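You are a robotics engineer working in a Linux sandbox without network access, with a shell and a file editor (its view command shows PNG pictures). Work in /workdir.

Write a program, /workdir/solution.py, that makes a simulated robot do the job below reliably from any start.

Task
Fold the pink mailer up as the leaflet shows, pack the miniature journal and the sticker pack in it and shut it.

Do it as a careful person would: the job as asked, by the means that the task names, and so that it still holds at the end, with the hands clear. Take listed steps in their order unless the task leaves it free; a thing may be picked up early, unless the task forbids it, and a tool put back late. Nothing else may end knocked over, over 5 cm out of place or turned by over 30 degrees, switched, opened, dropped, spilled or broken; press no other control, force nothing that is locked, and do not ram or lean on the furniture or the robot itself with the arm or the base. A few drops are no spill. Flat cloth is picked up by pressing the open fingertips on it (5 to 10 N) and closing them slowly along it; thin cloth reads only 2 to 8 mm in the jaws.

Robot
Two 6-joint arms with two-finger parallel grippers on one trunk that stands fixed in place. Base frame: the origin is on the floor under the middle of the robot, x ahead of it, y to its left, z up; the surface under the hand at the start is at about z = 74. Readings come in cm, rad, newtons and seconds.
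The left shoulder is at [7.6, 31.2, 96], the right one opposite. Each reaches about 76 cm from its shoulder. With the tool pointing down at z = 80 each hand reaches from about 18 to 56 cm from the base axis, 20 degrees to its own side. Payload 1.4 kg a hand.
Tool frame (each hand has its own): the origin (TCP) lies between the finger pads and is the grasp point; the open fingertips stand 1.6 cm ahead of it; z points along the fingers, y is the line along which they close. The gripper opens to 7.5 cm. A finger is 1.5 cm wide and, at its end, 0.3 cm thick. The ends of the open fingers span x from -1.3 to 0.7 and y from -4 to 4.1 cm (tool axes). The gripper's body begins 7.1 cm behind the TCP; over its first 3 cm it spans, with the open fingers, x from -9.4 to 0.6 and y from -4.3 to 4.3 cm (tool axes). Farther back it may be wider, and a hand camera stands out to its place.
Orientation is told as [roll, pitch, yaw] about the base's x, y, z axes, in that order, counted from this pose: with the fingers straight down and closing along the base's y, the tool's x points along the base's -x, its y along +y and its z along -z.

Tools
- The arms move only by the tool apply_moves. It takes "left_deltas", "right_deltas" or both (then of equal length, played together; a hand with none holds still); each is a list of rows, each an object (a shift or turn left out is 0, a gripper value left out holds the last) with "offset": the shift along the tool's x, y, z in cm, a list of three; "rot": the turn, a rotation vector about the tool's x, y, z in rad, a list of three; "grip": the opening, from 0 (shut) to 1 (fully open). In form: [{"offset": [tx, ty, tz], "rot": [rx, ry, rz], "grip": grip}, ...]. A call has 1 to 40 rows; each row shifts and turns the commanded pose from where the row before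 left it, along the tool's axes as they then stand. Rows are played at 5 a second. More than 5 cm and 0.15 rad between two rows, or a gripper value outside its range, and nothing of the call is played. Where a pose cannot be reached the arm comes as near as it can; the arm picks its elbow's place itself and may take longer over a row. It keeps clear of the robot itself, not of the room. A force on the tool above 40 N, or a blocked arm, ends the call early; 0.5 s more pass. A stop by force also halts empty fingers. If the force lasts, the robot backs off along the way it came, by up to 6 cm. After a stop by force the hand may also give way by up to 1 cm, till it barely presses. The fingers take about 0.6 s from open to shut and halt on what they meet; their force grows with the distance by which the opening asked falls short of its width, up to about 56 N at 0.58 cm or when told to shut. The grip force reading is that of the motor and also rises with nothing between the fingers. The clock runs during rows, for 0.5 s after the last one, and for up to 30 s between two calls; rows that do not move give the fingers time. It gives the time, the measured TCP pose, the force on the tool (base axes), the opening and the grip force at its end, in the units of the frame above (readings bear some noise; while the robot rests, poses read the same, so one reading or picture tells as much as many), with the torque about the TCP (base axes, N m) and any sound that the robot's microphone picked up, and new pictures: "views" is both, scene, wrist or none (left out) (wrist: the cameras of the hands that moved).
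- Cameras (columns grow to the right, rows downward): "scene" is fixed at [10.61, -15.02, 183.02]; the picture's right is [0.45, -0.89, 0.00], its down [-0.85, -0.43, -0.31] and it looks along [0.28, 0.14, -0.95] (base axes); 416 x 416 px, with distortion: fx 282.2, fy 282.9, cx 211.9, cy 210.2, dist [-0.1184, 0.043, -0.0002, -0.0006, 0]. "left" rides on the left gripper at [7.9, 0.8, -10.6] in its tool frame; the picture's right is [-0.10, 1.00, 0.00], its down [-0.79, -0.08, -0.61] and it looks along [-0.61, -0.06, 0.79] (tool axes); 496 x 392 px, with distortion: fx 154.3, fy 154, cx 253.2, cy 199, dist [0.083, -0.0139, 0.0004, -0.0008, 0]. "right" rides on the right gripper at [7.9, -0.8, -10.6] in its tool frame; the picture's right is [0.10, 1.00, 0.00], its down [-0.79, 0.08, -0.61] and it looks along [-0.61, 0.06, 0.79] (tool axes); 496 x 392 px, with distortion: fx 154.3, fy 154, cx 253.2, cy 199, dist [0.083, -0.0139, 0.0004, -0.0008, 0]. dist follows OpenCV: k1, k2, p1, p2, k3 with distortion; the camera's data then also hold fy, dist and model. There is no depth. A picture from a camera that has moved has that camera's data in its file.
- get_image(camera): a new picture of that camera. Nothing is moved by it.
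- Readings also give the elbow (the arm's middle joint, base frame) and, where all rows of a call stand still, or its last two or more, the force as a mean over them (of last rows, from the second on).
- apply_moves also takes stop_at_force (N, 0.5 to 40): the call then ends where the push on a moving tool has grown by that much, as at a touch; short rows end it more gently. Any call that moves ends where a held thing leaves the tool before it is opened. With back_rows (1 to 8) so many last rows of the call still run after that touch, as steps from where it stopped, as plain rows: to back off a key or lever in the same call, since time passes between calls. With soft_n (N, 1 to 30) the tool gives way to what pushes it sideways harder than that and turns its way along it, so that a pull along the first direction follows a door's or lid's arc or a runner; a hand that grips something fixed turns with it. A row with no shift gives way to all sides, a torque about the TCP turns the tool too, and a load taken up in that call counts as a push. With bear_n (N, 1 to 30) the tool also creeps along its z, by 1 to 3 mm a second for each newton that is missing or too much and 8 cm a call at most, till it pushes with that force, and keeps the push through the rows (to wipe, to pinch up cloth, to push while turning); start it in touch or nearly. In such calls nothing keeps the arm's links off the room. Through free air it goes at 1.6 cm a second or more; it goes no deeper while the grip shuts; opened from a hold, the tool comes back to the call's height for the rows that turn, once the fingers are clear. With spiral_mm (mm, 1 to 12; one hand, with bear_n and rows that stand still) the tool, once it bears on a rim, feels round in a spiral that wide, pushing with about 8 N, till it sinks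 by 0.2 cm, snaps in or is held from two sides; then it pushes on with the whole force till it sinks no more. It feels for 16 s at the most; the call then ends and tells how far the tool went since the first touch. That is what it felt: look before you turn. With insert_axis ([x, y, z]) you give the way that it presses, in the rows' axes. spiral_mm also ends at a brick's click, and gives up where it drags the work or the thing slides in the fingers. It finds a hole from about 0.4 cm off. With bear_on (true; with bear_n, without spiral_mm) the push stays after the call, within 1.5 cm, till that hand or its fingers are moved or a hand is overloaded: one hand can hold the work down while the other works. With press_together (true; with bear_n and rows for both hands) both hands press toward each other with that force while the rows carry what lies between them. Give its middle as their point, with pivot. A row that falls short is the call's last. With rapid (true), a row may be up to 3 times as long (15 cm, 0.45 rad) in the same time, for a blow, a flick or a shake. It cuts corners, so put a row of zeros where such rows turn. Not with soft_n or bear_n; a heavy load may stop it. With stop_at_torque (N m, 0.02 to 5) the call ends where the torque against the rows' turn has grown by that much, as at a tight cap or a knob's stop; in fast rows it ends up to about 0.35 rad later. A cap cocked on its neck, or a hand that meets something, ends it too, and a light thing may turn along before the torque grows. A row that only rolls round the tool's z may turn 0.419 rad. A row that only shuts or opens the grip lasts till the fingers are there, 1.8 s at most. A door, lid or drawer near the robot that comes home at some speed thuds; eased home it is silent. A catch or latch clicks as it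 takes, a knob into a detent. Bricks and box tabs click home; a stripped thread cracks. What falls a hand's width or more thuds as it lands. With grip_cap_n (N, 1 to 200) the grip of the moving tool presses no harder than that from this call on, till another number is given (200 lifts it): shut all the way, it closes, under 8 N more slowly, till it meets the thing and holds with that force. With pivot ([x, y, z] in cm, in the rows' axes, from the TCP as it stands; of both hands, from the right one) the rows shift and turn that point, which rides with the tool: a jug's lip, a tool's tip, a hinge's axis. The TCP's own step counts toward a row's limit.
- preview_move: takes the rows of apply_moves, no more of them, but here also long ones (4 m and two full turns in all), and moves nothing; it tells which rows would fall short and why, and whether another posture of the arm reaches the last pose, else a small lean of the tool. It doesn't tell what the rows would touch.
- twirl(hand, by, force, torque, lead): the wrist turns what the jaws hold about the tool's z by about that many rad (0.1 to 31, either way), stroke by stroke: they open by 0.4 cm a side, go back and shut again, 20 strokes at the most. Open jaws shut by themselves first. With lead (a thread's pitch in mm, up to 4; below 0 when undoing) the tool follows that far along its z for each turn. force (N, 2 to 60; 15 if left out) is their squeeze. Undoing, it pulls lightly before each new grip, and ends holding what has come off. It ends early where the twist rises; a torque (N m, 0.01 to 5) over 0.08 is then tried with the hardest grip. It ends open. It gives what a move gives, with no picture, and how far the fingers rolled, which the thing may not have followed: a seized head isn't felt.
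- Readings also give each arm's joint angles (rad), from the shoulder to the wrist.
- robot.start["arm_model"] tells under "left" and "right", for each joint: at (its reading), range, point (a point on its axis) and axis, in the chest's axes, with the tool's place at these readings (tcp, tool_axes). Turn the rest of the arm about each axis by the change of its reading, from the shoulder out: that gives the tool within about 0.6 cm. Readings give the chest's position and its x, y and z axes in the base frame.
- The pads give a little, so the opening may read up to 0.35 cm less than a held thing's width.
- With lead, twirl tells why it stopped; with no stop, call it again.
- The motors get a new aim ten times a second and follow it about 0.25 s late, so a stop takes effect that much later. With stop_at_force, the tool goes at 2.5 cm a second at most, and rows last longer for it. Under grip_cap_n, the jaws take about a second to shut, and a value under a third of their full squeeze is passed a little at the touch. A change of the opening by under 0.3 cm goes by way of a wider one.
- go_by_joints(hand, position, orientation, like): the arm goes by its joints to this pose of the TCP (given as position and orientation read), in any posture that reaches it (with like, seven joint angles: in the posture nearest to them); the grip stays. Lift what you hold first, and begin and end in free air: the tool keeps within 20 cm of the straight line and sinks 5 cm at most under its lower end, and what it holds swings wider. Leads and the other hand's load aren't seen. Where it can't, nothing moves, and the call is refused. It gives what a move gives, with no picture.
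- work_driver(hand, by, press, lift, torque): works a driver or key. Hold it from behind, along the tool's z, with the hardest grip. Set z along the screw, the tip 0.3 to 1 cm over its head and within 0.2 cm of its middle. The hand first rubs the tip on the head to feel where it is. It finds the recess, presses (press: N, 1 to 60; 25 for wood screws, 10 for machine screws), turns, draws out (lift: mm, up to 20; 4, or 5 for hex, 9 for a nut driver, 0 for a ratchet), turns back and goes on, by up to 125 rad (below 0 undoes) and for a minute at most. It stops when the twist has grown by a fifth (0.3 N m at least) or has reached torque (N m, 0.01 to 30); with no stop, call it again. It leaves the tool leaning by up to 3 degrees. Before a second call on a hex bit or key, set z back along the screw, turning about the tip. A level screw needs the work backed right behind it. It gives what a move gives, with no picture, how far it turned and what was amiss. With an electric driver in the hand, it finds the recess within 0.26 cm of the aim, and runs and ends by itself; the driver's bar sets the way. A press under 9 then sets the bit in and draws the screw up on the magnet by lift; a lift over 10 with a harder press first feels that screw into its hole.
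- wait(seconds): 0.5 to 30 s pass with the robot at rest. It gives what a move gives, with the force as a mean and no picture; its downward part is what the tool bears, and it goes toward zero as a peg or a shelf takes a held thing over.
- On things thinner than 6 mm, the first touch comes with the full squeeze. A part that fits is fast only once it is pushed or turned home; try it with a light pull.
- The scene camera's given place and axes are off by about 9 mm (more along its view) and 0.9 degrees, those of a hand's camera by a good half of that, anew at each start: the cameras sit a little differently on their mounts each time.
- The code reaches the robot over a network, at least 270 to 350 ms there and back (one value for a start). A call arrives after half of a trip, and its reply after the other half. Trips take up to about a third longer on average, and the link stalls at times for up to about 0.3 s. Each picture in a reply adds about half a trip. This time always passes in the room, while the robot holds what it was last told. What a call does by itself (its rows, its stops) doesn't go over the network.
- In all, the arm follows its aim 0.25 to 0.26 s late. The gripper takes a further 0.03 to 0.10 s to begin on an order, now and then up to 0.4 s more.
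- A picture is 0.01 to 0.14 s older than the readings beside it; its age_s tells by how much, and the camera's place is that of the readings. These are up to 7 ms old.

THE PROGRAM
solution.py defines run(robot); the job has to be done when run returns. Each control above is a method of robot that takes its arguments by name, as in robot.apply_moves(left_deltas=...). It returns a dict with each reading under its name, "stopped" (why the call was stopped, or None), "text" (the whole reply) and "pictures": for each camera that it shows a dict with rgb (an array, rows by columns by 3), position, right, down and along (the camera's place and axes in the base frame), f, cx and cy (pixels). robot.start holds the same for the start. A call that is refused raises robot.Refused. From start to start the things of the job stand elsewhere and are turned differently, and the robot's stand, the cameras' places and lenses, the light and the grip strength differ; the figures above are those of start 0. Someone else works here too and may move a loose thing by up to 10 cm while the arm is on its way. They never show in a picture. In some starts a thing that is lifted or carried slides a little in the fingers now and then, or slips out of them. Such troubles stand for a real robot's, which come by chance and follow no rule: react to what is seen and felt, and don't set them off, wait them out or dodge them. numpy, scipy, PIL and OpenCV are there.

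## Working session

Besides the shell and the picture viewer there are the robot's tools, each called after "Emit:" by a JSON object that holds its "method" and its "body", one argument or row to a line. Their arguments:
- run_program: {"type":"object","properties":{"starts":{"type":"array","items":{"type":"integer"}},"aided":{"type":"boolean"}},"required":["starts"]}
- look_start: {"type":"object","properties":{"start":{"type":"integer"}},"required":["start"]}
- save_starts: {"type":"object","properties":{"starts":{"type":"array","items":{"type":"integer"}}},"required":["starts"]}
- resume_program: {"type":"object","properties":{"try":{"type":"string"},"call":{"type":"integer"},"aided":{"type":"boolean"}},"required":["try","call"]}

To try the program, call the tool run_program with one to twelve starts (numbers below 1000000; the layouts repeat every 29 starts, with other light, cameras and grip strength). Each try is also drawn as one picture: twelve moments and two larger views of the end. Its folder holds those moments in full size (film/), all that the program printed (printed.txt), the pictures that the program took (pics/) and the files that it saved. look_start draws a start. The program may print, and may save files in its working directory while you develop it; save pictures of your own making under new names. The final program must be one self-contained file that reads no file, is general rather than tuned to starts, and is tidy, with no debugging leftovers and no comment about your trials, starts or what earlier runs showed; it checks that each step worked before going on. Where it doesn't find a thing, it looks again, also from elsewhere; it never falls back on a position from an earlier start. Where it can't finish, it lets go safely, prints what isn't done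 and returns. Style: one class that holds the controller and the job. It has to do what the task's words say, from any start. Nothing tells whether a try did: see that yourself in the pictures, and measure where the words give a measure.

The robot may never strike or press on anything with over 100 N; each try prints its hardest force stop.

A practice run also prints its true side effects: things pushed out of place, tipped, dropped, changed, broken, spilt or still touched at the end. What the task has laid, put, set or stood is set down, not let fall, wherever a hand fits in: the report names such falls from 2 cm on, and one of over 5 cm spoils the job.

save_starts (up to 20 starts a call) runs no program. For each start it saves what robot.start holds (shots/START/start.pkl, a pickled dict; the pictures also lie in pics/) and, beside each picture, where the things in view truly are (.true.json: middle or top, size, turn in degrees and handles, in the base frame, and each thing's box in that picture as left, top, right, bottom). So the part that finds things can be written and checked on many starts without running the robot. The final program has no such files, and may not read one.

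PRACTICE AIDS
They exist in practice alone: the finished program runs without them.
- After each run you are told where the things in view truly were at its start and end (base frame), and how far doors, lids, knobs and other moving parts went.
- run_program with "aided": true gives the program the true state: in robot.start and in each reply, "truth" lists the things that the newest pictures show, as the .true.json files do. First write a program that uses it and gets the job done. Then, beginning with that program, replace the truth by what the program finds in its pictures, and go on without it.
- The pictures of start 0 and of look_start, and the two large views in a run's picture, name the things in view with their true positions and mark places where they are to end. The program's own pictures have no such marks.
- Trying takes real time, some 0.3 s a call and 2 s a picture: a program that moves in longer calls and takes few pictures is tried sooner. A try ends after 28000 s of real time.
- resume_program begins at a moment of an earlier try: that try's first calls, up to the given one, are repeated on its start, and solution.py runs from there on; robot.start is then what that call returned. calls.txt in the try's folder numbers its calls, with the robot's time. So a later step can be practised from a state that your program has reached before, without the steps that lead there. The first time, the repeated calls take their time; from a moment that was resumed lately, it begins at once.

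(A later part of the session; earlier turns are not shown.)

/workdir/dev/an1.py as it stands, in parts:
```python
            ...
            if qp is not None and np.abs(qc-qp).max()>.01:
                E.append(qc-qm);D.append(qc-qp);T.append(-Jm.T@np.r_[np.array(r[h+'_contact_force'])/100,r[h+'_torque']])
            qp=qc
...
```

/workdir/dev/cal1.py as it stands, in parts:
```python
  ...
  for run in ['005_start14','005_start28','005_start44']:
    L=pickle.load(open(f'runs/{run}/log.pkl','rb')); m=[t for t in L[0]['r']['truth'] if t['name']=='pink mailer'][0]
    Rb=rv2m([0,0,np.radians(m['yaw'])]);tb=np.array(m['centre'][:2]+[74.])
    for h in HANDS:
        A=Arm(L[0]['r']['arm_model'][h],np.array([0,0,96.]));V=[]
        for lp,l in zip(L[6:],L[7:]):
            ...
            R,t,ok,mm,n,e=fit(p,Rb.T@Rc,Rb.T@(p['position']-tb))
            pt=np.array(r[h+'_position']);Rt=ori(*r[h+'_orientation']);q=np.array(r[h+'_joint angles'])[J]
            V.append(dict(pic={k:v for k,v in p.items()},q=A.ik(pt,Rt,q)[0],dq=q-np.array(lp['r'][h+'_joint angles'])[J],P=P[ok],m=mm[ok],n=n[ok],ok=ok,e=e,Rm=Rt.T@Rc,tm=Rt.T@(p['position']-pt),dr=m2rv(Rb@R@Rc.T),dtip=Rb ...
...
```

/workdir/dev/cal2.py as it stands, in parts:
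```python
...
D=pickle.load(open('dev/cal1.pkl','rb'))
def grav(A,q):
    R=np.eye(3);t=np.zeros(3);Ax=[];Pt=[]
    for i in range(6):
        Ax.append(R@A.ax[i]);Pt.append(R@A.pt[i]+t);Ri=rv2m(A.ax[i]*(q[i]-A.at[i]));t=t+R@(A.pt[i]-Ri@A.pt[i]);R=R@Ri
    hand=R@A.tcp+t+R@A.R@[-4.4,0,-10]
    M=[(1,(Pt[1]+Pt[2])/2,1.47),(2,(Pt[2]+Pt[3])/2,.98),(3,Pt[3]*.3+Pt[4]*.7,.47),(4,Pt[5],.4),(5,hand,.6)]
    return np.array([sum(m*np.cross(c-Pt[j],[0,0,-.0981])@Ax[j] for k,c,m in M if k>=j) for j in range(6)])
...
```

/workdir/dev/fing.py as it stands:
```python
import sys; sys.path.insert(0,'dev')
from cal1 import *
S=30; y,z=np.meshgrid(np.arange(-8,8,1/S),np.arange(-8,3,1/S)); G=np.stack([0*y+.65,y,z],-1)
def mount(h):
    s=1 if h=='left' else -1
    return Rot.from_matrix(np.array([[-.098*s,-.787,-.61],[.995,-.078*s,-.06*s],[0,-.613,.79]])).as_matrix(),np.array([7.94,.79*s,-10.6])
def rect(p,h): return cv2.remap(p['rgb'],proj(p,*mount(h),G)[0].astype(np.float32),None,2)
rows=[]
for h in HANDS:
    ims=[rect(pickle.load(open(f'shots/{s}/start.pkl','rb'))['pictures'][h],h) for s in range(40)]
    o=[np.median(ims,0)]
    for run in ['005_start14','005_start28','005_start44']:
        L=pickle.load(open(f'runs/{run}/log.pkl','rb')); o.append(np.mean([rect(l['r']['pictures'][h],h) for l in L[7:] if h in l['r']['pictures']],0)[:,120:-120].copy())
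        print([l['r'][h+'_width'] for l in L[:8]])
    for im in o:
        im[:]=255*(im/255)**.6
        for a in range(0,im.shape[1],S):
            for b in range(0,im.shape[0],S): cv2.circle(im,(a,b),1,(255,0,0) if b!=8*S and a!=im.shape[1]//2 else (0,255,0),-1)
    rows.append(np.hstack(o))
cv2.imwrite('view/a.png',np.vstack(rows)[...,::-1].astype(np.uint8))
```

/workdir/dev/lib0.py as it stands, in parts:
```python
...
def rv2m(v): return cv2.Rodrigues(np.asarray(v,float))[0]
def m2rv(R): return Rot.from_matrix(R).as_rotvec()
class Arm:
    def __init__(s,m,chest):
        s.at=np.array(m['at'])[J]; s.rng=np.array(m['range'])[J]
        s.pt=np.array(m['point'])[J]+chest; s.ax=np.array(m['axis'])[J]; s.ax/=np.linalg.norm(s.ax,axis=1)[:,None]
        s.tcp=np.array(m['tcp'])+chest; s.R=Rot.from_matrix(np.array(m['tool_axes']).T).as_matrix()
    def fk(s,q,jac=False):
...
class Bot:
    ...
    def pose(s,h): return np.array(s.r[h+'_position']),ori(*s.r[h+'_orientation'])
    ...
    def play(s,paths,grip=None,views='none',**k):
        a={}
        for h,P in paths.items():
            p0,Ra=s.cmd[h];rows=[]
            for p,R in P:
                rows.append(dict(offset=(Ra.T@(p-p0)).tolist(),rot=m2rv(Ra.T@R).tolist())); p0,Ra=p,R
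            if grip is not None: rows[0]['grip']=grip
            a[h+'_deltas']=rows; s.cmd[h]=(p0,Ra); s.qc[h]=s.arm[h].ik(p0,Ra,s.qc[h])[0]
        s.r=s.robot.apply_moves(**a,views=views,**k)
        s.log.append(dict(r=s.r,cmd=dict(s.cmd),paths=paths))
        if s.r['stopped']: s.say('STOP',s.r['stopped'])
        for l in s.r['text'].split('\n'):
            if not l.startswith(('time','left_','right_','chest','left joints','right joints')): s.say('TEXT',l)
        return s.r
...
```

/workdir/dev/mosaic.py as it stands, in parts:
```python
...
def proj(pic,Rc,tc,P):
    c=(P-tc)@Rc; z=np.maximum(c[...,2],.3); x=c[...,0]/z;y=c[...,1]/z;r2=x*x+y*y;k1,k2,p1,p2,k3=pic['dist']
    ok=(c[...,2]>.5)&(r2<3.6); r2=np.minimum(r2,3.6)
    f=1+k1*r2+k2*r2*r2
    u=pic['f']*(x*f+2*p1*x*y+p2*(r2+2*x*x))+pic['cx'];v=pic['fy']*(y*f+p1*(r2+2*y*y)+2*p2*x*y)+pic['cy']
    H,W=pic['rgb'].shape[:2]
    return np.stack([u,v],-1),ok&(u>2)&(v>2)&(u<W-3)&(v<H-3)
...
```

View /workdir/view/a.png

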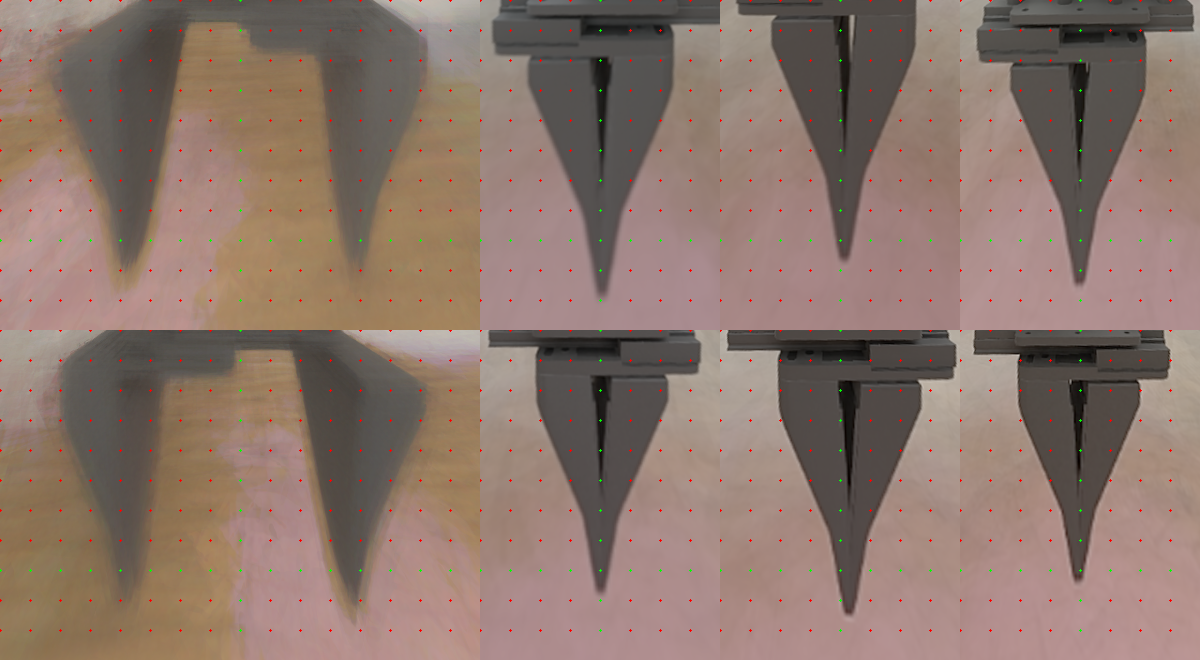

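```bash
cd /workdir; cat > dev/cal3.py <<'E'
import os; os.environ['OMP_NUM_THREADS']='1';os.environ['OPENBLAS_NUM_THREADS']='1'
import sys; sys.path.insert(0,'dev')
from cal1 import *
exec(open('dev/cal2.py').read().split('for key,')[0])
for key,(A,Rb,tb,V) in D.items():
    V[:]=[v for v in V if v['e']<.4 and len(v['P'])>60]
    Rm=Rot.from_matrix(np.median([v['Rm'] for v in V],0)).as_matrix();tm=np.median([v['tm'] for v in V],0)
    for v in V:
        p,R=A.fk(v['q']);v['Rc']=rv2m(v['dr'])@R@v['Rm'];v['tc']=p+v['dtip']+rv2m(v['dr'])@R@v['tm'];v['g']=grav(A,v['q'])
        v['Rm0']=Rm;v['tm0']=tm
def frames(A,q):
    R=np.eye(3);t=np.zeros(3);o=[]
    for i in range(6):
        o.append((R,R@A.pt[i]+t));Ri=rv2m(A.ax[i]*(q[i]-A.at[i]));t=t+R@(A.pt[i]-Ri@A.pt[i]);R=R@Ri
    return o
def solve(key,terms,show=False):
    A,Rb,tb,V=D[key];off=np.zeros(6);cr=np.zeros(3);cp=np.zeros(3)
    for it in range(3):
        X=[];Y=[];JJ=[]
        for v in V:
            p,R,Jm=A.fk(v['q']+off,True);Rc=R@rv2m(cr)@v['Rm0'];tm=v['tm0']+cp;Rt=v['Rc']@Rc.T@R
            y=np.r_[v['tc']-Rt@tm-p,m2rv(Rt@R.T)];sk=lambda a:np.cross(np.eye(3),a)
            rot=lambda Rf,pt:np.vstack([np.cross(Rf.T,p-pt).T,Rf]);tr=lambda Rf:np.vstack([Rf,np.zeros((3,3))])
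            c=[Jm*.05,rot(R,p+R@tm)*.01,tr(R)*1,tr(np.eye(3))*.1,rot(np.eye(3),tb)[:,2:]*.01]
            q=v['q']-np.mean([u['q'] for u in V],0)
            if 'sag' in terms: c.append(Jm*v['g']*.02)
            if 'lash' in terms: c.append(Jm*np.sign(v['dq'])*.01)
            if 'gsign' in terms: c.append(Jm*np.tanh(v['g']/.02)*.01)
            if 'gain' in terms: c.append(Jm*q*.02)
            if 'quad' in terms: c.append(Jm*q*q*.02)
            if 'cub' in terms: c.append(Jm*q**3*.02)
            if 'geo' in terms:
                for Rf,pt in frames(A,v['q']+off): c+=[rot(Rf,pt)*.01,tr(Rf)*.2]
            w=np.array([1,1,1,20,20,20])/.05;X.append(np.hstack(c)*w[:,None]);Y.append(y*w);JJ.append(Jm)
        X=np.vstack(X);Y=np.concatenate(Y);x0=np.zeros(X.shape[1]);x0[:12]=np.r_[off/.05,cr/.01,cp]
        x=np.linalg.solve(X.T@X+np.eye(X.shape[1]),X.T@Y-x0);off+=x[:6]*.05;cr+=x[6:9]*.01;cp+=x[9:12]
    H=X@np.linalg.solve(X.T@X+np.eye(X.shape[1]),X.T);r=(Y-X@x).reshape(-1,6)
    loo=np.array([np.linalg.solve(np.eye(6)-H[6*i:6*i+6,6*i:6*i+6],r[i]) for i in range(len(r))])/w
    if show: print(key,cp,'\n',x[16:].reshape(-1,6)[:5].round(2), 'jres',np.std([np.linalg.solve(a,b) for a,b in zip(JJ,loo)],0)*1000)
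    return np.sqrt((loo**2).mean(0))
for terms in ['','sag lash','sag lash gsign','sag lash gain','sag lash gain quad','sag lash gain quad cub','sag lash geo','sag lash gain quad geo gsign']:
    print(terms,np.mean([solve(k,terms) for k in D],0)*[1,1,1,1000,1000,1000])
for k in list(D)[:4]: solve(k,'sag lash gsign gain quad',True)
E
python3 dev/cal3.py
```

```text
 [0.13  0.131 0.134 6.256 5.977 7.343]
sag lash [0.109 0.125 0.13  4.912 4.099 4.528]
sag lash gsign [0.11  0.126 0.13  4.894 4.335 4.538]
sag lash gain [0.111 0.127 0.133 4.867 4.084 4.605]
sag lash gain quad [0.119 0.127 0.135 4.933 4.217 4.71 ]
sag lash gain quad cub [0.118 0.128 0.137 4.945 4.174 4.914]
sag lash geo [0.103 0.122 0.066 3.407 3.395 3.245]
sag lash gain quad geo gsign [0.11  0.128 0.068 3.51  3.566 3.523]
('005_start14', 'left') [-0.421 -0.094 -0.106] 
 [[ 0.   -0.29  0.09 -0.09  0.69  0.  ]
 [-0.29 -0.13 -0.11 -0.19 -0.26 -0.29]
 [ 0.    0.14  0.03  0.31 -0.28  0.03]
 [ 0.43  1.78 -0.65 -0.63 -0.28 -0.03]
 [-0.82 -0.99  0.43 -0.44 -0.3  -0.15]] jres [3.783 5.51  7.358 6.333 5.116 4.735]
('005_start14', 'right') [ 0.554  0.061 -0.11 ] 
 [[ 0.    0.06 -0.04  0.69  0.13  0.01]
 [-0.18 -0.18 -0.1  -0.11 -0.2  -0.23]
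 [ 0.    0.   -0.02  0.13  0.26  0.29]
 [ 0.08  0.21  0.34  0.21  0.25 -0.11]
 [-0.01 -0.48 -0.02 -0.1  -1.17  0.15]] jres [ 3.722  7.508 10.833  9.003  5.057  7.819]
('005_start28', 'left') [-0.144 -0.178  1.477] 
 [[ 0.   -0.08 -0.02  0.1   1.2   0.  ]
 [-0.23 -0.11 -0.1  -0.37 -0.56 -0.68]
 [ 0.   -0.    0.06 -0.15 -0.12  0.11]
 [ 0.81  0.43 -0.41 -0.71  0.18 -0.19]
 [-0.31 -0.78  0.14  0.46 -0.62 -0.16]] jres [ 2.971  6.753 14.346  8.394  5.043  3.732]
('005_start28', 'right') [-0.086 -0.161 -0.031] 
 [[ 0.    0.03  0.07 -0.82  0.89 -0.  ]
 [-0.24 -0.07 -0.06 -0.31 -0.49 -0.65]
 [ 0.   -0.04 -0.03  0.24 -0.2  -0.1 ]
 [ 0.42  0.04 -0.32 -1.54  0.32 -0.18]
 [ 0.2  -0.37 -0.04  0.16 -0.22  0.01]] jres [ 3.64   6.295 10.506  9.373  5.962  4.773]
```

```bash
cd /workdir; cat > dev/fing2.py <<'E'
import os; os.environ['OMP_NUM_THREADS']='1';os.environ['OPENBLAS_NUM_THREADS']='1'
import sys; sys.path.insert(0,'dev')
exec(open('dev/fing.py').read().split('rows=[]')[0])
C=[]
init={('005_start14','left'):[-.4,-.1,-.1],('005_start14','right'):[.55,.06,-.1],('005_start28','left'):[-.14,-.18,1.4],('005_start28','right'):[-.08,-.16,0],('005_start44','left'):[.2,.1,-.4],('005_start44','right'):[1.3,.2,-.8]}
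for run in ['005_start14','005_start28','005_start44']:
    L=pickle.load(open(f'runs/{run}/log.pkl','rb'))
    for h in HANDS:
        V=[(l['r']['pictures'][h],l['r'][h+'_width']) for l in L[2:] if h in l['r']['pictures']][:9]
        C.append((h,V,init[run,h]))
def pts(sh,w):
    K=np.array([[.65,sh[0],1.6],[sh[1],sh[2],sh[3]],[sh[4],sh[5],sh[6]]]);P=[];N=[];T=[]
    for s in (1,-1):
        for a,b in zip(K,K[1:]):
            for u in np.linspace(.15,.88,10): P.append((a+(b-a)*u+[0,w/2,0])*[1,s,1]);T.append((b-a)*[1,s,1]);N.append([0,s,0])
    P.append([.65,w/2,1.6]);T.append([0,1,0]);N.append([0,0,1])
    return map(np.array,(P,T,N))
sh=np.array([.17,.65,.7,-1.3,.65,2.35,-5.2]);x=np.r_[sh,np.array([c[2]+[0,0,0] for c in C]).ravel()]
def cam(x,i):
    R,t=mount(C[i][0]);d=x[7+6*i:13+6*i];return rv2m(d[3:]*.01)@R,t+d[:3]
for rng in (6,4,3,3):
    M=[]
    for i,(h,V,_) in enumerate(C):
        for p,w in V:
            P,T,N=pts(x,w);uv=proj(p,*cam(x,i),P)[0];tg=proj(p,*cam(x,i),P+.01*T)[0]-uv;o=proj(p,*cam(x,i),P+.01*N)[0]-uv
            n=np.c_[tg[:,1],-tg[:,0]];n/=np.linalg.norm(n,axis=1)[:,None];n*=np.sign((n*o).sum(1))[:,None]
            s=np.arange(-rng-3,rng+3.01,.5);c=cv2.remap(p['rgb'][...,0].astype(np.float32),(uv[:,None]+s[None,:,None]*n[:,None]).astype(np.float32),None,1)
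            g=c[:,8:-4]-c[:,4:-8];k=g.argmax(1);ar=np.arange(len(k));ww=c[ar[:,None],k[:,None]+np.arange(2,11)];d=np.maximum(np.diff(ww,axis=1),0)**2
            off=s[k+2]+.25+.5*(d*np.arange(8)).sum(1)/(d.sum(1)+1e-6);ok=g.max(1)>15;ok[-1]=w<.1
            M.append((i,p,w,ok,uv+off[:,None]*n,n))
    def res(x): return np.concatenate([((proj(p,*cam(x,i),next(pts(x,w)))[0]-m)*n).sum(1)[ok] for i,p,w,ok,m,n in M]+[x[7:]*.5,(x[[1,4]]-.65)*3])
    s=least_squares(res,x,loss='cauchy',f_scale=.4);x=s.x;print(np.median(abs(s.fun)),x[:7])
print(x[7:].reshape(6,6))
E
python3 dev/fing2.py
```

```text
0.13461599139032443 [ 0.164  0.695  0.628 -1.065  0.747  1.93  -4.252]
0.13093194825438825 [ 0.163  0.693  0.626 -1.071  0.771  3.974 -9.202]
0.1490301598305869 [  0.164   0.728   0.618  -1.094   0.728   6.992 -16.409]
0.13711727531169754 [  0.163   0.687   0.588  -0.851   0.716   5.875 -14.074]
[[-0.412 -0.065  0.423  0.219  0.075  0.183]
 [ 0.324 -0.008  0.33  -0.012  0.063  0.514]
 [-0.257 -0.287  1.705 -0.325 -1.521 -1.252]
 [-0.244 -0.245  0.445  0.08   0.225 -0.036]
 [ 0.144 -0.011 -0.127  0.323  0.033 -1.138]
 [ 0.91   0.006 -0.299  0.362  0.476 -0.246]]
```

```bash
cd /workdir; cat > dev/core.py <<'E'
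"""Folds the pink roll-end mailer, packs the journal and the sticker pack, and shuts it.

Lengths are in cm. The mailer's frame has its origin on the table under the middle of the
floor panel, x towards its right wall, y towards its lid and z up. A hand's pose is the
pair (place of the shut fingertips, rotation of the tool).
"""
import cv2
import numpy as np
from scipy.optimize import least_squares
from scipy.spatial.transform import Rotation

HANDS = ("left", "right")
JOINTS = [0, 1, 3, 4, 5, 6]
TIP = np.array([0.1, 0.0, 1.6])
FULL_OPENING = 7.5
FINGER_OUTLINE = np.array([[0.65, 0.165, 1.6], [0.69, 0.627, -1.07], [0.76, 2.24, -5.0]]) - TIP
JOINT_DRAG = np.array([0.003, 0.022, 0.016, 0.017, 0.017, 0.018])
CARD = 0.17

# An arm's error terms: joint zeros, sag, play, and a small twist at each joint and at the tool.
ARM_PRIOR = np.r_[[0] * 6, 0, 0, 0, 0.008, 0.015, 0, -0.002, -0.001, -0.001, -0.002, -0.003, -0.004, [0] * 42]
ARM_SPREAD = np.r_[0.012, 0.015, 0.015, 0.04, 0.04, 0.04, 0, 0.002, 0.002, 0.008, 0.008, 0, [0.0015] * 3, [0.0025] * 3,
                   ([0.1] * 3 + [0.004] * 3) * 6, [0.25] * 3, [0.01] * 3]
ARM = {"left": slice(0, 60), "right": slice(60, 120)}
BOX, FOLDS, SLACK = slice(120, 126), slice(126, 142), slice(142, 148)


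def blank_panels():
    """The die-cut: each panel's parent, hinge point, hinge axis and outline when flat."""
    def both(half):
        return half + [(-x, y) for x, y in half[::-1]]

    def mirrored(points, sx, sy=1):
        return [(sx * x, sy * y) for x, y in points][::sx * sy]

    ear = [(9.48, 6.2), (14.65, 6.2), (15.03, 6.6), (15.03, 10.05), (12.6, 11.4), (9.48, 11.62)]
    outer = [(9.82, -5.95), (15.72, -6.03), (15.72, 6.03), (9.82, 5.95)]
    top = [(15.72, -5.62), (16.4, -5.62), (16.4, 5.62), (15.72, 5.62)]
    inner = [(16.4, -5.6), (22.15, -5.33), (22.15, -4.2), (22.45, -4.0), (22.45, -2.2), (22.15, -2.0),
             (22.15, 2.0), (22.45, 2.2), (22.45, 4.0), (22.15, 4.2), (22.15, 5.33), (16.4, 5.6)]
    wing = [(8.7, 12.1), (9.6, 12.2), (10.5, 12.65), (11.5, 13.55), (12.6, 15.0), (13.8, 16.95), (13.8, 20.95),
            (8.7, 22.7)]
    panels = {
        "floor": (None, (0, 0), (1, 0), both([(9.82, -5.9), (9.82, 5.9)])),
        "front": ("floor", (0, -5.9), (-1, 0),
                  both([(0.45, -10.8), (0.9, -11.15), (1.12, -11.8), (9.48, -11.8), (9.48, -5.9)])),
        "back": ("floor", (0, 5.9), (1, 0), both([(9.48, 5.9), (9.48, 11.8)])),
        "lid": ("back", (0, 11.8), (1, 0), both([(8.7, 11.8), (8.7, 23.25)])),
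        "tuck": ("lid", (0, 23.25), (1, 0), both([(8.33, 23.25), (8.33, 27.0), (8.0, 27.95), (7.35, 28.55), (6.4, 28.8)])),
    }
    for side, s in (("left", -1), ("right", 1)):
        panels[side + " front ear"] = ("front", (s * 9.48, 0), (0, -s), mirrored(ear, s, -1))
        panels[side + " back ear"] = ("back", (s * 9.48, 0), (0, -s), mirrored(ear, s))
        panels[side + " outer"] = ("floor", (s * 9.82, 0), (0, -s), mirrored(outer, s))
        panels[side + " top"] = (side + " outer", (s * 15.72, 0), (0, -s), mirrored(top, s))
        panels[side + " inner"] = (side + " top", (s * 16.4, 0), (0, -s), mirrored(inner, s))
        panels[side + " wing"] = ("lid", (s * 8.7, 0), (0, -s), mirrored(wing, s))
    return {name: (parent, np.array([*point, 0.1]), np.array([*axis, 0.0]), np.array(outline))
            for name, (parent, point, axis, outline) in panels.items()}


PANELS = blank_panels()
NAMES = list(PANELS)


def turn(vector):
    return cv2.Rodrigues(np.asarray(vector, float))[0]


def turn_of(matrix):
    return Rotation.from_matrix(matrix).as_rotvec()


def unit(v):
    v = np.asarray(v, float)
    return v / (np.linalg.norm(v, axis=-1, keepdims=True) + 1e-12)


def tool_axes(fingers, camera_side):
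    """The tool's rotation with its fingers along one direction and its camera towards another."""
    z = unit(fingers)
    y = unit(np.cross(z, camera_side))
    return np.column_stack([np.cross(y, z), y, z])


def project(picture, camera, points):
    """Pixels of points for a camera pose (place, rotation), and which of them are in the picture."""
    local = (points - camera[0]) @ camera[1]
    depth = np.maximum(local[..., 2], 0.3)
    x, y = local[..., 0] / depth, local[..., 1] / depth
    seen = (local[..., 2] > 1) & (x * x + y * y < 3.6)
    r2 = np.minimum(x * x + y * y, 3.6)
    k1, k2, p1, p2, k3 = picture.get("dist", np.zeros(5))
    radial = 1 + r2 * (k1 + r2 * (k2 + r2 * k3))
    u = picture["f"] * (x * radial + 2 * p1 * x * y + p2 * (r2 + 2 * x * x)) + picture["cx"]
    v = picture.get("fy", picture["f"]) * (y * radial + p1 * (r2 + 2 * y * y) + 2 * p2 * x * y) + picture["cy"]
    rows, columns = picture["rgb"].shape[:2]
    return np.stack([u, v], -1), seen & (u > 3) & (v > 3) & (u < columns - 4) & (v < rows - 4)


def sample(image, pixels):
    grid = np.atleast_3d(pixels.reshape(-1, pixels.shape[-2], 2)).astype(np.float32)
    values = cv2.remap(np.asarray(image, np.float32), grid, None, cv2.INTER_LINEAR, borderMode=cv2.BORDER_REPLICATE)
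    return values.reshape(pixels.shape[:-1] + image.shape[2:])


def chroma(rgb):
    logs = np.log(np.asarray(rgb, np.float32) + 4)
    return np.stack([logs[..., 0] - logs[..., 1], logs[..., 2] - logs[..., 1]], -1)


class Trouble(Exception):
    """A step that did not work."""


class Core:
    def __init__(self, robot):
        self.robot = robot
        self.now = robot.start
        self.chain = {hand: self.read_chain(hand) for hand in HANDS}
        self.state = np.r_[ARM_PRIOR, ARM_PRIOR, 42, 0, 74, 0, 0, -np.pi / 2, np.zeros(22)]
        self.cov = np.diag(np.r_[ARM_SPREAD, ARM_SPREAD, 3, 3, 0.5, 0.002, 0.002, 0.2, np.zeros(22)] ** 2)
        self.aim = {hand: self.joints(hand) for hand in HANDS}
        self.sent = {hand: self.forward(hand, self.aim[hand])[:2] for hand in HANDS}
        self.heading = {hand: np.zeros(6) for hand in HANDS}
        self.trim = {hand: np.zeros(6) for hand in HANDS}
        self.opening = {hand: FULL_OPENING for hand in HANDS}
        self.pink = {camera: np.array([0.33, 0.09]) for camera in (*HANDS, "scene")}
        self.mount = {hand: self.given_mount(hand) for hand in HANDS}
        self.sounds = []
        self.build_blank()

    # ---------------------------------------------------------------- arm model

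    def read_chain(self, hand):
        model, chest = self.robot.start["arm_model"][hand], np.array(self.now["chest position"])
        axes = Rotation.from_matrix(np.array(model["tool_axes"]).T).as_matrix()
        return dict(at=np.array(model["at"])[JOINTS], range=np.array(model["range"])[JOINTS],
                    point=np.array(model["point"])[JOINTS] + chest, axis=unit(np.array(model["axis"])[JOINTS]),
                    tip=np.array(model["tcp"]) + chest + axes @ TIP, axes=axes)

    def forward(self, hand, q, twists=None):
        """Fingertip place, tool rotation, Jacobian and link frames at joint angles q."""
        chain = self.chain[hand]
        R, t, frames = np.eye(3), np.zeros(3), []
        for i, point in enumerate([*chain["point"], chain["tip"]]):
            step = turn(chain["axis"][i] * (q[i] - chain["at"][i])) if i < 6 else np.eye(3)
            frames.append((R @ point + t, R))
            if twists is not None:
                step, t = turn(twists[i, 3:]) @ step, t + R @ twists[i, :3]
            t, R = t + R @ (point - step @ point), R @ step
        tip = R @ chain["tip"] + t
        axes = np.array([frame[1] @ axis for frame, axis in zip(frames, chain["axis"])])
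        levers = tip - np.array([frame[0] for frame in frames[:6]])
        return tip, R @ chain["axes"], np.vstack([np.cross(axes, levers).T, axes.T]), frames

    def gravity(self, hand, q):
        """The torque (N m) that the links' weight puts on each joint."""
        tip, R, jacobian, frames = self.forward(hand, q)
        at = np.array([frame[0] for frame in frames[:6]])
        masses = np.array([0, 1.47, 0.98, 0.47, 0.4, 0.6])
        middles = np.array([at[0], (at[1] + at[2]) / 2, (at[2] + at[3]) / 2, 0.3 * at[3] + 0.7 * at[4], at[5],
                            tip + R @ [-4.5, 0, -11.6]])
        moments = np.cumsum((masses[:, None] * middles)[::-1], 0)[::-1] - np.cumsum(masses[::-1])[::-1, None] * at
        return (np.cross(moments, [0, 0, -0.0981]) * jacobian[3:].T).sum(1)

    def true_forward(self, hand, q, terms=None, heading=None):
        """As forward, but where the hand truly is when the motors read q."""
        terms = self.state[ARM[hand]] if terms is None else terms
        heading = self.heading[hand] if heading is None else heading
        bent = q + terms[:6] + terms[6:12] * self.gravity(hand, q) + terms[12:18] * heading
        return self.forward(hand, bent, terms[18:].reshape(7, 6))

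    def solve(self, hand, pose, q, twists=None):
        q = np.array(q, float)
        for _ in range(40):
            tip, R, jacobian, _ = self.forward(hand, q, twists)
            miss = np.r_[pose[0] - tip, 20 * turn_of(pose[1] @ R.T)]
            if np.abs(miss).max() < 0.003:
                return q
            jacobian[3:] *= 20
            step = np.linalg.solve(jacobian.T @ jacobian + 0.02 * np.eye(6), jacobian.T @ miss)
            q += step / max(1, np.abs(step).max() / 0.4)
        return None

    def inverse(self, hand, pose, q=None):
        """Motor angles that truly bring the hand to a pose, or None where it is out of reach."""
        terms, limits = self.state[ARM[hand]], self.chain[hand]["range"]
        q = self.solve(hand, pose, self.aim[hand] if q is None else q, terms[18:].reshape(7, 6))
        if q is None:
            return None
        q = q - terms[:6] - terms[6:12] * self.gravity(hand, q)
        return q if np.all((q > limits[:, 0] + 0.06) & (q < limits[:, 1] - 0.06)) else None

    def read_pose(self, hand):
        R = Rotation.from_euler("xyz", self.now[hand + "_orientation"]).as_matrix() @ np.diag([-1.0, 1, -1])
        return np.array(self.now[hand + "_position"]) + R @ TIP, R

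    def joints(self, hand):
        return np.array(self.now[hand + "_joint angles"])[JOINTS]

    def where(self, hand):
        return self.true_forward(hand, self.joints(hand))[:2]

    def aimed(self, hand):
        return self.true_forward(hand, self.aim[hand], heading=np.zeros(6))[:2]

    def width(self, hand):
        return self.now[hand + "_width"]

    # ---------------------------------------------------------------- motion

    def play(self, tracks, look=False, **options):
        """Plays rows of (motor angles, opening) for one or both hands, leading each joint by its friction."""
        count = max(map(len, tracks.values()))
        for first in range(0, count, 40):
            rows = {}
            for hand, track in tracks.items():
                rows[hand + "_deltas"] = [self.row(hand, *track[min(i, len(track) - 1)])
                                          for i in range(first, min(first + 40, count))]
            views = "wrist" if look and first + 40 >= count else "none"
            self.now = self.robot.apply_moves(**rows, views=views, **options)
            self.after_move(tracks)

    def after_move(self, tracks):
        if self.now["stopped"]:
            raise Trouble("a move was stopped: " + str(self.now["stopped"]))

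    def row(self, hand, q, opening):
        self.heading[hand] = np.clip(self.heading[hand] + (q - self.aim[hand]) / 0.005, -1, 1)
        self.trim[hand] *= np.exp(-np.abs(q - self.aim[hand]) / 0.05)
        lead = (JOINT_DRAG - self.state[ARM[hand]][12:18]) * self.heading[hand] + self.trim[hand]
        (tip0, R0), (tip1, R1) = self.sent[hand], self.forward(hand, q + lead)[:2]
        self.aim[hand], self.sent[hand], self.opening[hand] = q, (tip1, R1), opening
        return dict(offset=(R0.T @ (tip1 - R1 @ TIP - tip0) + TIP).tolist(), rot=turn_of(R0.T @ R1).tolist(),
                    grip=float(np.clip(opening / FULL_OPENING, 0, 1)))

    def line_track(self, hand, stops, step):
        """Rows that lead the fingertips in straight lines through stops of (place, rotation[, opening])."""
        (tip, R), q, opening, track = self.aimed(hand), self.aim[hand], self.opening[hand], []
        for stop in stops:
            shift, twist = stop[0] - tip, turn_of(R.T @ stop[1])
            wider = stop[2] - opening if len(stop) > 2 else 0
            count = int(max(1, np.ceil(np.linalg.norm(shift) / step), np.ceil(np.linalg.norm(twist) / 0.075)))
            for i in range(1, count + 1):
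                q = self.inverse(hand, (tip + shift * i / count, R @ turn(twist * i / count)), q)
                if q is None:
                    raise Trouble(f"the {hand} hand cannot reach {np.round(stop[0], 1)}")
                track.append((q, opening + wider * i / count))
            tip, R, opening = stop[0], stop[1], opening + wider
        return track

    def joint_track(self, hand, stop):
        goal = self.inverse(hand, stop)
        if goal is None:
            goal = self.inverse(hand, stop, [0.5, 0.6, 1.6, 0.6, 1.57, 0])
        if goal is None:
            raise Trouble(f"the {hand} hand cannot reach {np.round(stop[0], 1)}")
        start, opening = self.aim[hand], stop[2] if len(stop) > 2 else self.opening[hand]
        rates = [self.forward(hand, start + (goal - start) * u)[2] @ (goal - start) for u in np.linspace(0, 1, 5)]
        need = max(max(np.linalg.norm(rate[:3]) / 3.0, np.linalg.norm(rate[3:]) / 0.1) for rate in rates)
        shares = np.cumsum([0.4] + [1] * int(np.ceil(need)) + [0.5, 0.2])
        return [(start + (goal - start) * share, opening) for share in shares / shares[-1]]

    def move(self, hand, *stops, step=1.0, **options):
        self.play({hand: self.line_track(hand, stops, step)}, **options)

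    def move_both(self, stops, step=1.0, **options):
        self.play({hand: self.line_track(hand, own, step) for hand, own in stops.items()}, **options)

    def swing(self, stops, **options):
        self.play({hand: self.joint_track(hand, stop) for hand, stop in stops.items()}, **options)

    def grip(self, hand, opening, **options):
        self.play({hand: [(self.aim[hand], opening)] * 2}, **options)

    def settle(self, *hands, tolerance=0.15):
        """Takes out what the joints' friction has left of a move."""
        for _ in range(4):
            late = {}
            for hand in hands:
                miss = self.aim[hand] - self.state[ARM[hand]][12:18] * self.heading[hand] - self.joints(hand)
                if np.linalg.norm(self.aimed(hand)[0] - self.where(hand)[0]) > tolerance:
                    back = (miss * self.heading[hand] < 0.9 * np.abs(miss)) & (np.abs(miss) > 0.004)
                    self.heading[hand] = np.where(back, np.sign(miss), self.heading[hand])
                    self.trim[hand] = np.where(back, 0, np.clip(self.trim[hand] + miss, -0.025, 0.025))
                    late[hand] = [(self.aim[hand], self.opening[hand])]
            if not late:
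                return
            self.play(late)

    # ---------------------------------------------------------------- mailer model

    def build_blank(self):
        """Points along the panels' edges, and a map that tells the panel at each spot of the blank."""
        self.panel_map = np.full((920, 1000), -1, np.int8)
        points, tangents, owners = [], [], []
        for index, (_, _, _, outline) in enumerate(PANELS.values()):
            cv2.fillPoly(self.panel_map, [np.round((outline + [25, 15]) * 20).astype(np.int32)], index)
            for a, b in zip(outline, np.roll(outline, -1, 0)):
                count = int(np.linalg.norm(b - a) / 0.55)
                for i in range(count):
                    points.append([*(a + (b - a) * (i + 0.5) / count), 0.1])
                    tangents.append([*unit(b - a), 0])
                    owners.append(index)
        self.edge_points, self.edge_tangents, self.edge_owners = map(np.array, (points, tangents, owners))
        self.hangs_on = np.eye(len(NAMES), dtype=bool)
        for index, (parent, *_) in enumerate(PANELS.values()):
            if parent:
                self.hangs_on[index] |= self.hangs_on[NAMES.index(parent)]

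    def box_pose(self, state=None):
        box = (self.state if state is None else state)[BOX]
        return box[:3].copy(), turn([box[3], box[4], 0]) @ turn([0, 0, box[5]])

    def panel_poses(self, state=None):
        state = self.state if state is None else state
        poses = [self.box_pose(state)]
        for (parent, point, axis, _), angle in zip(list(PANELS.values())[1:], state[FOLDS]):
            (t, R), fold = poses[NAMES.index(parent)], turn(axis * angle)
            poses.append((t + R @ (point - fold @ point), R @ fold))
        return np.array([pose[0] for pose in poses]), np.array([pose[1] for pose in poses])

    def at(self, place, R, *opening):
        """A hand's stop, given in the mailer's frame, in the base frame."""
        origin, axes = self.box_pose()
        return (origin + axes @ np.asarray(place, float), axes @ R, *opening)

    def in_box(self, pose):
        origin, axes = self.box_pose()
        return axes.T @ (pose[0] - origin), axes.T @ pose[1]

    def fold(self, name):
        return np.degrees(self.state[FOLDS][NAMES.index(name) - 1])

    def expect(self, name, degrees, spread):
        self.doubt(FOLDS.start + NAMES.index(name) - 1, np.radians(spread), np.radians(degrees))

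    def doubt(self, index, spread, value=None):
        """Forgets what was known of one term of the state."""
        self.cov[index, :] = self.cov[:, index] = 0
        self.cov[index, index] = spread ** 2
        if value is not None:
            self.state[index] = value

    def may_have_slid(self, distance):
        for index, spread in ((0, distance), (1, distance), (5, distance / 12)):
            self.cov[BOX.start + index, BOX.start + index] += spread ** 2

    def first_hit(self, poses, eye, rays):
        """The panel that each ray meets first (-1 for none), and at what multiple of the ray."""
        nearest, panel = np.full(len(rays), np.inf), np.full(len(rays), -1)
        for index, (t, R) in enumerate(zip(*poses)):
            start, along = (eye - t) @ R - [0, 0, 0.1], rays @ R
            reach = -start[2] / np.where(np.abs(along[:, 2]) < 1e-9, 1e-9, along[:, 2])
            cell = np.clip((start[:2] + reach[:, None] * along[:, :2] + [25, 15]) * 20 + 0.5, 0, [999, 919]).astype(int)
            hit = (self.panel_map[cell[:, 1], cell[:, 0]] == index) & (reach > 0) & (reach < nearest)
            nearest[hit], panel[hit] = reach[hit], index
        return panel, nearest

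    # ---------------------------------------------------------------- cameras

    def given_mount(self, hand):
        picture, (tip, R) = self.now["pictures"][hand], self.read_pose(hand)
        place, axes = self.given_camera(picture)
        return R.T @ (place - tip), R.T @ axes

    @staticmethod
    def given_camera(picture):
        axes = np.column_stack([picture["right"], picture["down"], picture["along"]])
        return np.array(picture["position"]), Rotation.from_matrix(axes).as_matrix()

    def snap(self, hand):
        """A picture from a hand's camera, with the arm's posture."""
        picture = dict(self.robot.get_image(camera=hand)["pictures"][hand])
        picture.update(hand=hand, q=self.joints(hand), heading=self.heading[hand].copy(), width=self.width(hand))
        return picture

    def camera(self, picture, state=None):
        state, hand = self.state if state is None else state, picture["hand"]
        tip, R, _, _ = self.true_forward(hand, picture["q"], state[ARM[hand]], picture["heading"])
        tip, R = tip + state[SLACK][:3], turn(state[SLACK][3:]) @ R
        return tip + R @ self.mount[hand][0], R @ self.mount[hand][1]

    def pinkness(self, rgb, camera):
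        off = (chroma(rgb) - self.pink[camera]) / [0.2, 0.24]
        return np.clip(1.5 - 1.25 * np.linalg.norm(off, axis=-1), 0, 1)

    @staticmethod
    def edge_normals(picture, camera, points, tangents, outward):
        pixels, seen = project(picture, camera, points)
        along = project(picture, camera, points + 0.02 * tangents)[0] - pixels
        out = project(picture, camera, points + 0.02 * outward)[0] - pixels
        normals = unit(along[:, ::-1] * [1, -1])
        return pixels, normals * np.sign((normals * out).sum(1))[:, None], seen

    def finger_edges(self, width):
        points, tangents, outward = [], [], []
        for side in (1, -1):
            for a, b in zip(FINGER_OUTLINE, FINGER_OUTLINE[1:]):
                for share in np.linspace(0.12, 0.88, 10):
                    points.append((a + (b - a) * share + [0, width / 2, 0]) * [1, side, 1])
                    tangents.append(unit(b - a) * [1, side, 1])
                    outward.append([0, side, 0])
        if width < 0.1:
            points, tangents, outward = points + [FINGER_OUTLINE[0] * [1, 0, 1]] * 3, tangents + [[0, 1, 0]] * 3, outward + [[0, 0, 1]] * 3
        return np.array(points), np.array(tangents), np.array(outward)

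    def fit_mount(self, hand, pictures):
        """Places a hand's camera by where its pictures show the fingers."""
        place, axes = self.mount[hand]
        edges = [self.finger_edges(picture["width"]) for picture in pictures]
        reds = [np.log(cv2.GaussianBlur(picture["rgb"][..., 0].astype(np.float32), (0, 0), 0.7) + 10) for picture in pictures]
        shifts = np.mgrid[-1:1.01:0.125, -1.5:1.51:0.125, -3:3.01:0.25].reshape(3, -1).T @ axes.T
        score = 0
        for picture, red, edge in zip(pictures, reds, edges):
            normals = self.edge_normals(picture, (place, axes), *edge)[1]
            pixels = project(picture, (place, axes), edge[0] - shifts[:, None])[0]
            score += np.minimum(sample(red, pixels + 1.5 * normals) - sample(red, pixels - 1.5 * normals), 0.7).sum(1)
        x = np.r_[shifts[np.argmax(score)], 0, 0, 0]

        def mounted(x):
            return turn(0.006 * x[3:]) @ (place + x[:3]), turn(0.006 * x[3:]) @ axes

        def misses(x):
            return np.concatenate([((project(picture, mounted(x), points)[0] - found) * normals).sum(1)
                                   for picture, points, found, normals in matches] + [x[3:]])

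        for _ in range(3):
            matches, offsets = [], np.arange(-3, 3.1, 0.5)
            for picture, edge in zip(pictures, edges):
                pixels, normals, _ = self.edge_normals(picture, mounted(x), *edge)
                profile = sample(picture["rgb"][..., 0], pixels[:, None] + offsets[:, None] * normals[:, None])
                rise = np.maximum(np.diff(profile, axis=1), 0) ** 2
                found = pixels + normals * (rise @ (offsets[:-1] + 0.25) / (rise.sum(1) + 1e-6))[:, None]
                clear = profile[:, -1] - profile[:, 0] > 15
                matches.append((picture, edge[0][clear], found[clear], normals[clear]))
            x = least_squares(misses, x, loss="cauchy", f_scale=0.4).x
        self.mount[hand] = mounted(x)
        return np.median(np.abs(misses(x)))

    # ---------------------------------------------------------------- tracking the mailer

    def edge_geometry(self, state, eye):
        """The edge points as the outline of card of some thickness, with their tangents and outward directions."""
        poses = self.panel_poses(state)
        t, R = poses[0][self.edge_owners], poses[1][self.edge_owners]
        points = np.einsum("nij,nj->ni", R, self.edge_points) + t
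        tangents = np.einsum("nij,nj->ni", R, self.edge_tangents)
        outward = unit(np.cross(tangents, points - eye))
        outward *= np.sign((outward * np.cross(tangents, R[:, :, 2])).sum(1))[:, None]
        points += outward * np.abs((outward * R[:, :, 2]).sum(1))[:, None] * CARD / 2
        return poses, points, tangents, outward

    def match_edges(self, picture, state, reach):
        """Finds, within reach pixels of where the model puts it, the outline of the card."""
        camera = self.camera(picture, state)
        poses, points, tangents, outward = self.edge_geometry(state, camera[0])
        pixels, normals, seen = self.edge_normals(picture, camera, points, tangents, outward)
        rays = points - camera[0]
        pixel = np.linalg.norm(rays, axis=1, keepdims=True) / picture["f"]
        for gap in (1.0, 3.5):
            seen &= self.first_hit(poses, camera[0], rays + gap * pixel * outward)[0] < 0
        seen &= self.first_hit(poses, camera[0], rays - (CARD / 2 + 2 * pixel) * outward)[0] >= 0
        index = np.flatnonzero(seen)
        if len(index) == 0:
            return index, pixels[index], normals[index], index
        offsets = np.arange(-reach - 3, reach + 3.01, 0.5)
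        colours = sample(picture["rgb"], pixels[index, None] + offsets[:, None] * normals[index, None])
        pink = self.pinkness(colours, picture["hand"])
        drop = (pink[:, :-12] + pink[:, 2:-10] + pink[:, 4:-8] - pink[:, 8:-4] - pink[:, 10:-2] - pink[:, 12:]) / 3
        best, each = np.argmax(drop - 0.25 * np.abs(offsets[6:-6]) / reach, 1), np.arange(len(index))
        window = colours[each[:, None], best[:, None] + np.arange(13)]
        inside, outside = window[:, :2].mean(1), window[:, -2:].mean(1)
        hidden = (np.abs(chroma(outside)).max(1) < 0.22) & (outside[:, 0] < 0.55 * inside[:, 0])
        contrast = inside - outside * ((inside * outside).sum(1) / ((outside ** 2).sum(1) + 1))[:, None]
        share = ((window - outside[:, None]) * contrast[:, None]).sum(2) / (((inside - outside) * contrast).sum(1)[:, None] + 1e-3)
        found = pixels[index] + normals[index] * (offsets[best] + 0.5 * np.clip(share, -0.2, 1.2).sum(1) - 0.25)[:, None]
        good = (drop[each, best] > 0.45) & ~hidden
        return index[good], found[good], normals[index][good], index

    def edge_jacobian(self, picture, state, index, normals):
        """Pixels of the edge points, and how they move along their normals with each term of the state."""
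        hand, camera = picture["hand"], self.camera(picture, state)
        poses, points, _, _ = self.edge_geometry(state, camera[0])
        points = points[index]
        pixels = project(picture, camera, points)[0]
        pull = np.column_stack([((project(picture, camera, points + 0.01 * axis)[0] - pixels) * normals).sum(1) * 100
                                for axis in np.eye(3)])
        H = np.zeros((len(index), len(state)))
        H[:, BOX] = np.hstack([pull, np.cross(points - poses[0][0], pull)])
        for k, (_, point, axis, _) in enumerate(PANELS.values()):
            if k:
                swing = np.cross(poses[1][k] @ axis, points - poses[0][k] - poses[1][k] @ point)
                H[:, FOLDS.start + k - 1] = (swing * pull).sum(1) * self.hangs_on[self.edge_owners[index], k]
        tip, _, jacobian, frames = self.true_forward(hand, picture["q"], state[ARM[hand]], picture["heading"])
        H[:, SLACK] = -np.hstack([pull, np.cross(points - tip, pull)])
        twists = [np.block([[R, np.cross(R.T, tip - point).T], [np.zeros((3, 3)), R]]) for point, R in frames]
        H[:, ARM[hand]] = H[:, SLACK] @ np.hstack([jacobian, jacobian * self.gravity(hand, picture["q"]),
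                                                   jacobian * picture["heading"], *twists])
        return pixels, H

    def track(self, picture, reaches=(12, 7, 4, 3), need=0.4):
        """Refines arms, mailer and folds by one picture; tells what share of the outline was where it should be."""
        for index, spread in zip(range(SLACK.start, SLACK.stop), [0.07] * 3 + [0.003] * 3):
            self.doubt(index, spread, 0)
        state, identity = self.state.copy(), np.eye(len(self.state))
        for reach in reaches:
            index, found, normals, sought = self.match_edges(picture, state, reach)
            if len(index) < 12:
                return 0.0
            for scale in (reach, reach / 2, reach / 4):
                pixels, H = self.edge_jacobian(picture, state, index, normals)
                miss = ((found - pixels) * normals).sum(1)
                weighted = H.T / (1 + (miss / scale) ** 2) / max(1.2, reach / 3) ** 2
                cov = np.linalg.solve(identity + self.cov @ weighted @ H, self.cov)
                state = self.state + cov @ weighted @ (miss + H @ (state - self.state))
        share = np.sum(np.abs(miss) < 1.5) / len(sought)
        picture.update(state=state.copy(), found=found[np.abs(miss) < 1.5])
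        if share > need:
            self.state, self.cov = state, (cov + cov.T) / 2
            self.state[SLACK] = 0
        return share
E
cat > dev/dbg.py <<'E'
"""Development wrapper: logs calls, pictures with model overlay, and checkpoints for resume."""
import os
os.environ['OMP_NUM_THREADS']='1';os.environ['OPENBLAS_NUM_THREADS']='1'
import pickle,time,traceback,numpy as np,cv2
np.set_printoptions(precision=2,suppress=True,linewidth=200)
SH={'front wall':'F','back wall':'B','lid':'lid','tuck flap':'tuck'}
for s in ('left','right'):
    for a,b in (('front ear','fe'),('back ear','be'),('outer wall','o'),('wall top','t'),('inner wall','i'),('lid wing','w')): SH[s+' '+a]=s[0].upper()+b
class Rob:
    def __init__(s,r):
        s.r=r;s.start=r.start;s.Refused=r.Refused;s.n=0;s.f=open('log.txt','w');s.truth={};s.calls=[];s.fresh={};s.note(r.start)
    def say(s,*a): print(f'[{s.n}]',*a,file=s.f,flush=True)
    def note(s,r):
        if r.get('pictures'):
            s.fresh={t['name']:t for t in r.get('truth') or []}
        else: s.fresh={t['name']:t for t in r.get('truth') or []}
        s.truth.update(s.fresh)
    def __getattr__(s,name):
        def f(**k):
            r=getattr(s.r,name)(**k);s.n+=1;s.note(r)
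            s.calls.append((name,k,{a:b for a,b in r.items() if a not in('pictures','text')}))
            for l in r['text'].split('\n'):
                if l and not l.startswith(('time','left_','right_','chest','left joints','right joints','pictures')): s.say('TEXT',l[:250])
            return r
        return f
def wrap(M,Base):
    class Dbg(Base):
        def __init__(s,robot,ck=None):
            robot=Rob(robot);s.t0=time.time();os.makedirs('ov',exist_ok=True)
            if ck:
                d=pickle.load(open(ck,'rb'));robot.n=d.pop('_n');robot.start=d.pop('_start');now=robot.r.start
                Base.__init__(s,robot);s.__dict__.update(d)
                if 'left_position' in now: s.now=now
            else: Base.__init__(s,robot)
        def say(s,*a): s.robot.say(*a)
        def ck(s,name):
            d={k:v for k,v in s.__dict__.items() if k not in('robot','t0','panel_map','edge_points','edge_tangents','edge_owners')};d['_n']=s.robot.n;d['_start']=s.robot.start
            pickle.dump(d,open(f'ck_{name}.pkl','wb'));s.say('CK',name,'t',s.now['time'],'real',round(time.time()-s.t0))
        def tr(s,label=''):
            T=s.robot.fresh;m=T.get('pink mailer')
            s.say(label,'TRUE',(m['centre'],m['yaw'],m['tilt']) if m else '',' '.join(f"{b}={T['pink mailer '+a]['now']:.0f}" for a,b in SH.items() if 'pink mailer '+a in T and abs(T['pink mailer '+a]['now'])>.9))
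        def st(s,h,label=''):
            s.say(label,h[0],'at',s.in_box(s.where(h))[0],'err',s.in_box(s.where(h))[0]-s.in_box(s.aimed(h))[0],'F',(s.box_pose()[1].T@s.now[h+'_contact_force']).round(0),'w',s.width(h))
        def overlay(s,p,label='',state=None):
            im=cv2.resize(p['rgb'][...,::-1],None,fx=2,fy=2,interpolation=cv2.INTER_CUBIC);im=(255*(im/255)**.75).astype(np.uint8)
            if state is not None:
                cam=s.camera(p,state);poses,P,_,_=s.edge_geometry(state,cam[0]);uv,ok=M.project(p,cam,P)
                ok&=s.first_hit(poses,cam[0],P-cam[0])[1]>.97
                for u in uv[ok]: cv2.circle(im,tuple(int(a) for a in u*2+1),1,(255,255,0),-1)
                for u in p.get('found',[]): cv2.circle(im,tuple(int(a) for a in u*2+1),2,(0,255,0),-1)
            if p['rgb'].shape[0]!=p['rgb'].shape[1]: im=cv2.rotate(im,cv2.ROTATE_180)
            cv2.imwrite(f"ov/{s.robot.n:04d}{p.get('hand','s')[0]}_{label}.jpg",im)
        def track(s,p,*a,**k):
            pre=(s.state.copy(),s.cov.copy(),dict(s.mount),dict(s.pink))
            r=Base.track(s,p,*a,**k);s.overlay(p,'trk',p.get('state',s.state))
            pickle.dump((p,pre),open(f"ov/{s.robot.n:04d}.pkl",'wb'))
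            s.say('track',p['hand'][0],round(float(r),2),s.state[M.BOX][:3],np.degrees(s.state[M.BOX][3:]).round(1),'slack',p.get('state',s.state)[M.SLACK][:3]);return r
        def see(s,label,*cams):
            for c in cams or ('left','right'):
                p=s.snap(c) if c!='scene' else s.robot.get_image(camera=c)['pictures'][c];s.overlay(p,label)
            s.tr(label)
        def guard(s,f):
            try: f(s)
            except Exception: s.say(traceback.format_exc()[-900:])
            pickle.dump(s.robot.calls,open('calls.pkl','wb'));s.say('END t',s.now['time'],'real',round(time.time()-s.t0))
    return Dbg
E
cat > dev/ex.py <<'E'
import dbg,core
from core import *
D=dbg.wrap(core,Core); A=np.array; rad=np.radians
def lean(deg,toward):
    t=unit(toward); return A([t[0]*np.sin(rad(deg)),t[1]*np.sin(rad(deg)),-np.cos(rad(deg))])
PARK={'left':(A([30,38,96.]),tool_axes([.2,0,-1],[-1,0,0])),'right':(A([30,-36,96.]),tool_axes([.2,0,-1],[-1,0,0]))}
def calib(s):
    m=s.robot.truth['pink mailer'];s.state[BOX]=[m['centre'][0]+.5,m['centre'][1]-.5,74,0,0,rad(m['yaw'])]
    s.swing(PARK); rng=np.random.default_rng(0)
    for h,sg in (('left',1),('right',-1)):
        c=s.at([0,5,0],np.eye(3))[0];k=0
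        az=np.arctan2(c[1]-30*sg,c[0]-6);d=A([np.cos(az),np.sin(az),0])
        s.swing({h:(c-10*d+[0,0,7],tool_axes(lean(0,d),-d))});P=[]
        for w in (7.5,4,0): s.grip(h,w);P.append(s.snap(h))
        s.say('mount',s.fit_mount(h,P),s.mount[h][0]+TIP)
        s.track(P[-1],(30,20,12,7,4,3))
        while k<14:
            p=c+[rng.uniform(-14,8),rng.uniform(-6,22)*sg,rng.uniform(6,16)];az=np.arctan2(p[1]-30*sg,p[0]-6)
            R=turn([0,0,az])@turn([rng.uniform(-.7,.7),rng.uniform(-.9,.5),0])@turn([0,0,rng.uniform(-1.6,1.6)])@np.diag([-1.,1,-1])
            q=s.inverse(h,(p,R))
            if q is None or q[2]<.5: continue
            cam=p+R@s.mount[h][0];d=R@[-.3,0,.95];hit=cam+d*(74-cam[2])/d[2]
            if np.linalg.norm(hit-c)>13 or min(s.forward(h,s.aim[h]+(q-s.aim[h])*u)[0][2] for u in np.linspace(0,1,10))<78: continue
            s.swing({h:(p,R)});s.track(s.snap(h),(30,20,12,7,4,3) if k<4 else (12,7,4,3));k+=1;s.st(h)
        s.swing({h:PARK[h]})
    s.cov[:120]=0;s.cov[:,:120]=0;s.tr();s.ck('cal')
E
cat > solution.py <<'E'
import sys; sys.path.insert(0,'/workdir/dev')
from ex import *
def run(robot): D(robot).guard(calib)
E
cat > dev/L <<'E'
#!/bin/bash
R=$(ls -dt /workdir/runs/*|head -1); echo $R; cat $R/log.txt | grep -v "${1:-^$}" | cut -c1-220
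E
chmod +x dev/L; sed -i '1s|.*|#!/usr/bin/env bash|' dev/L
```

```text
(no output)
```

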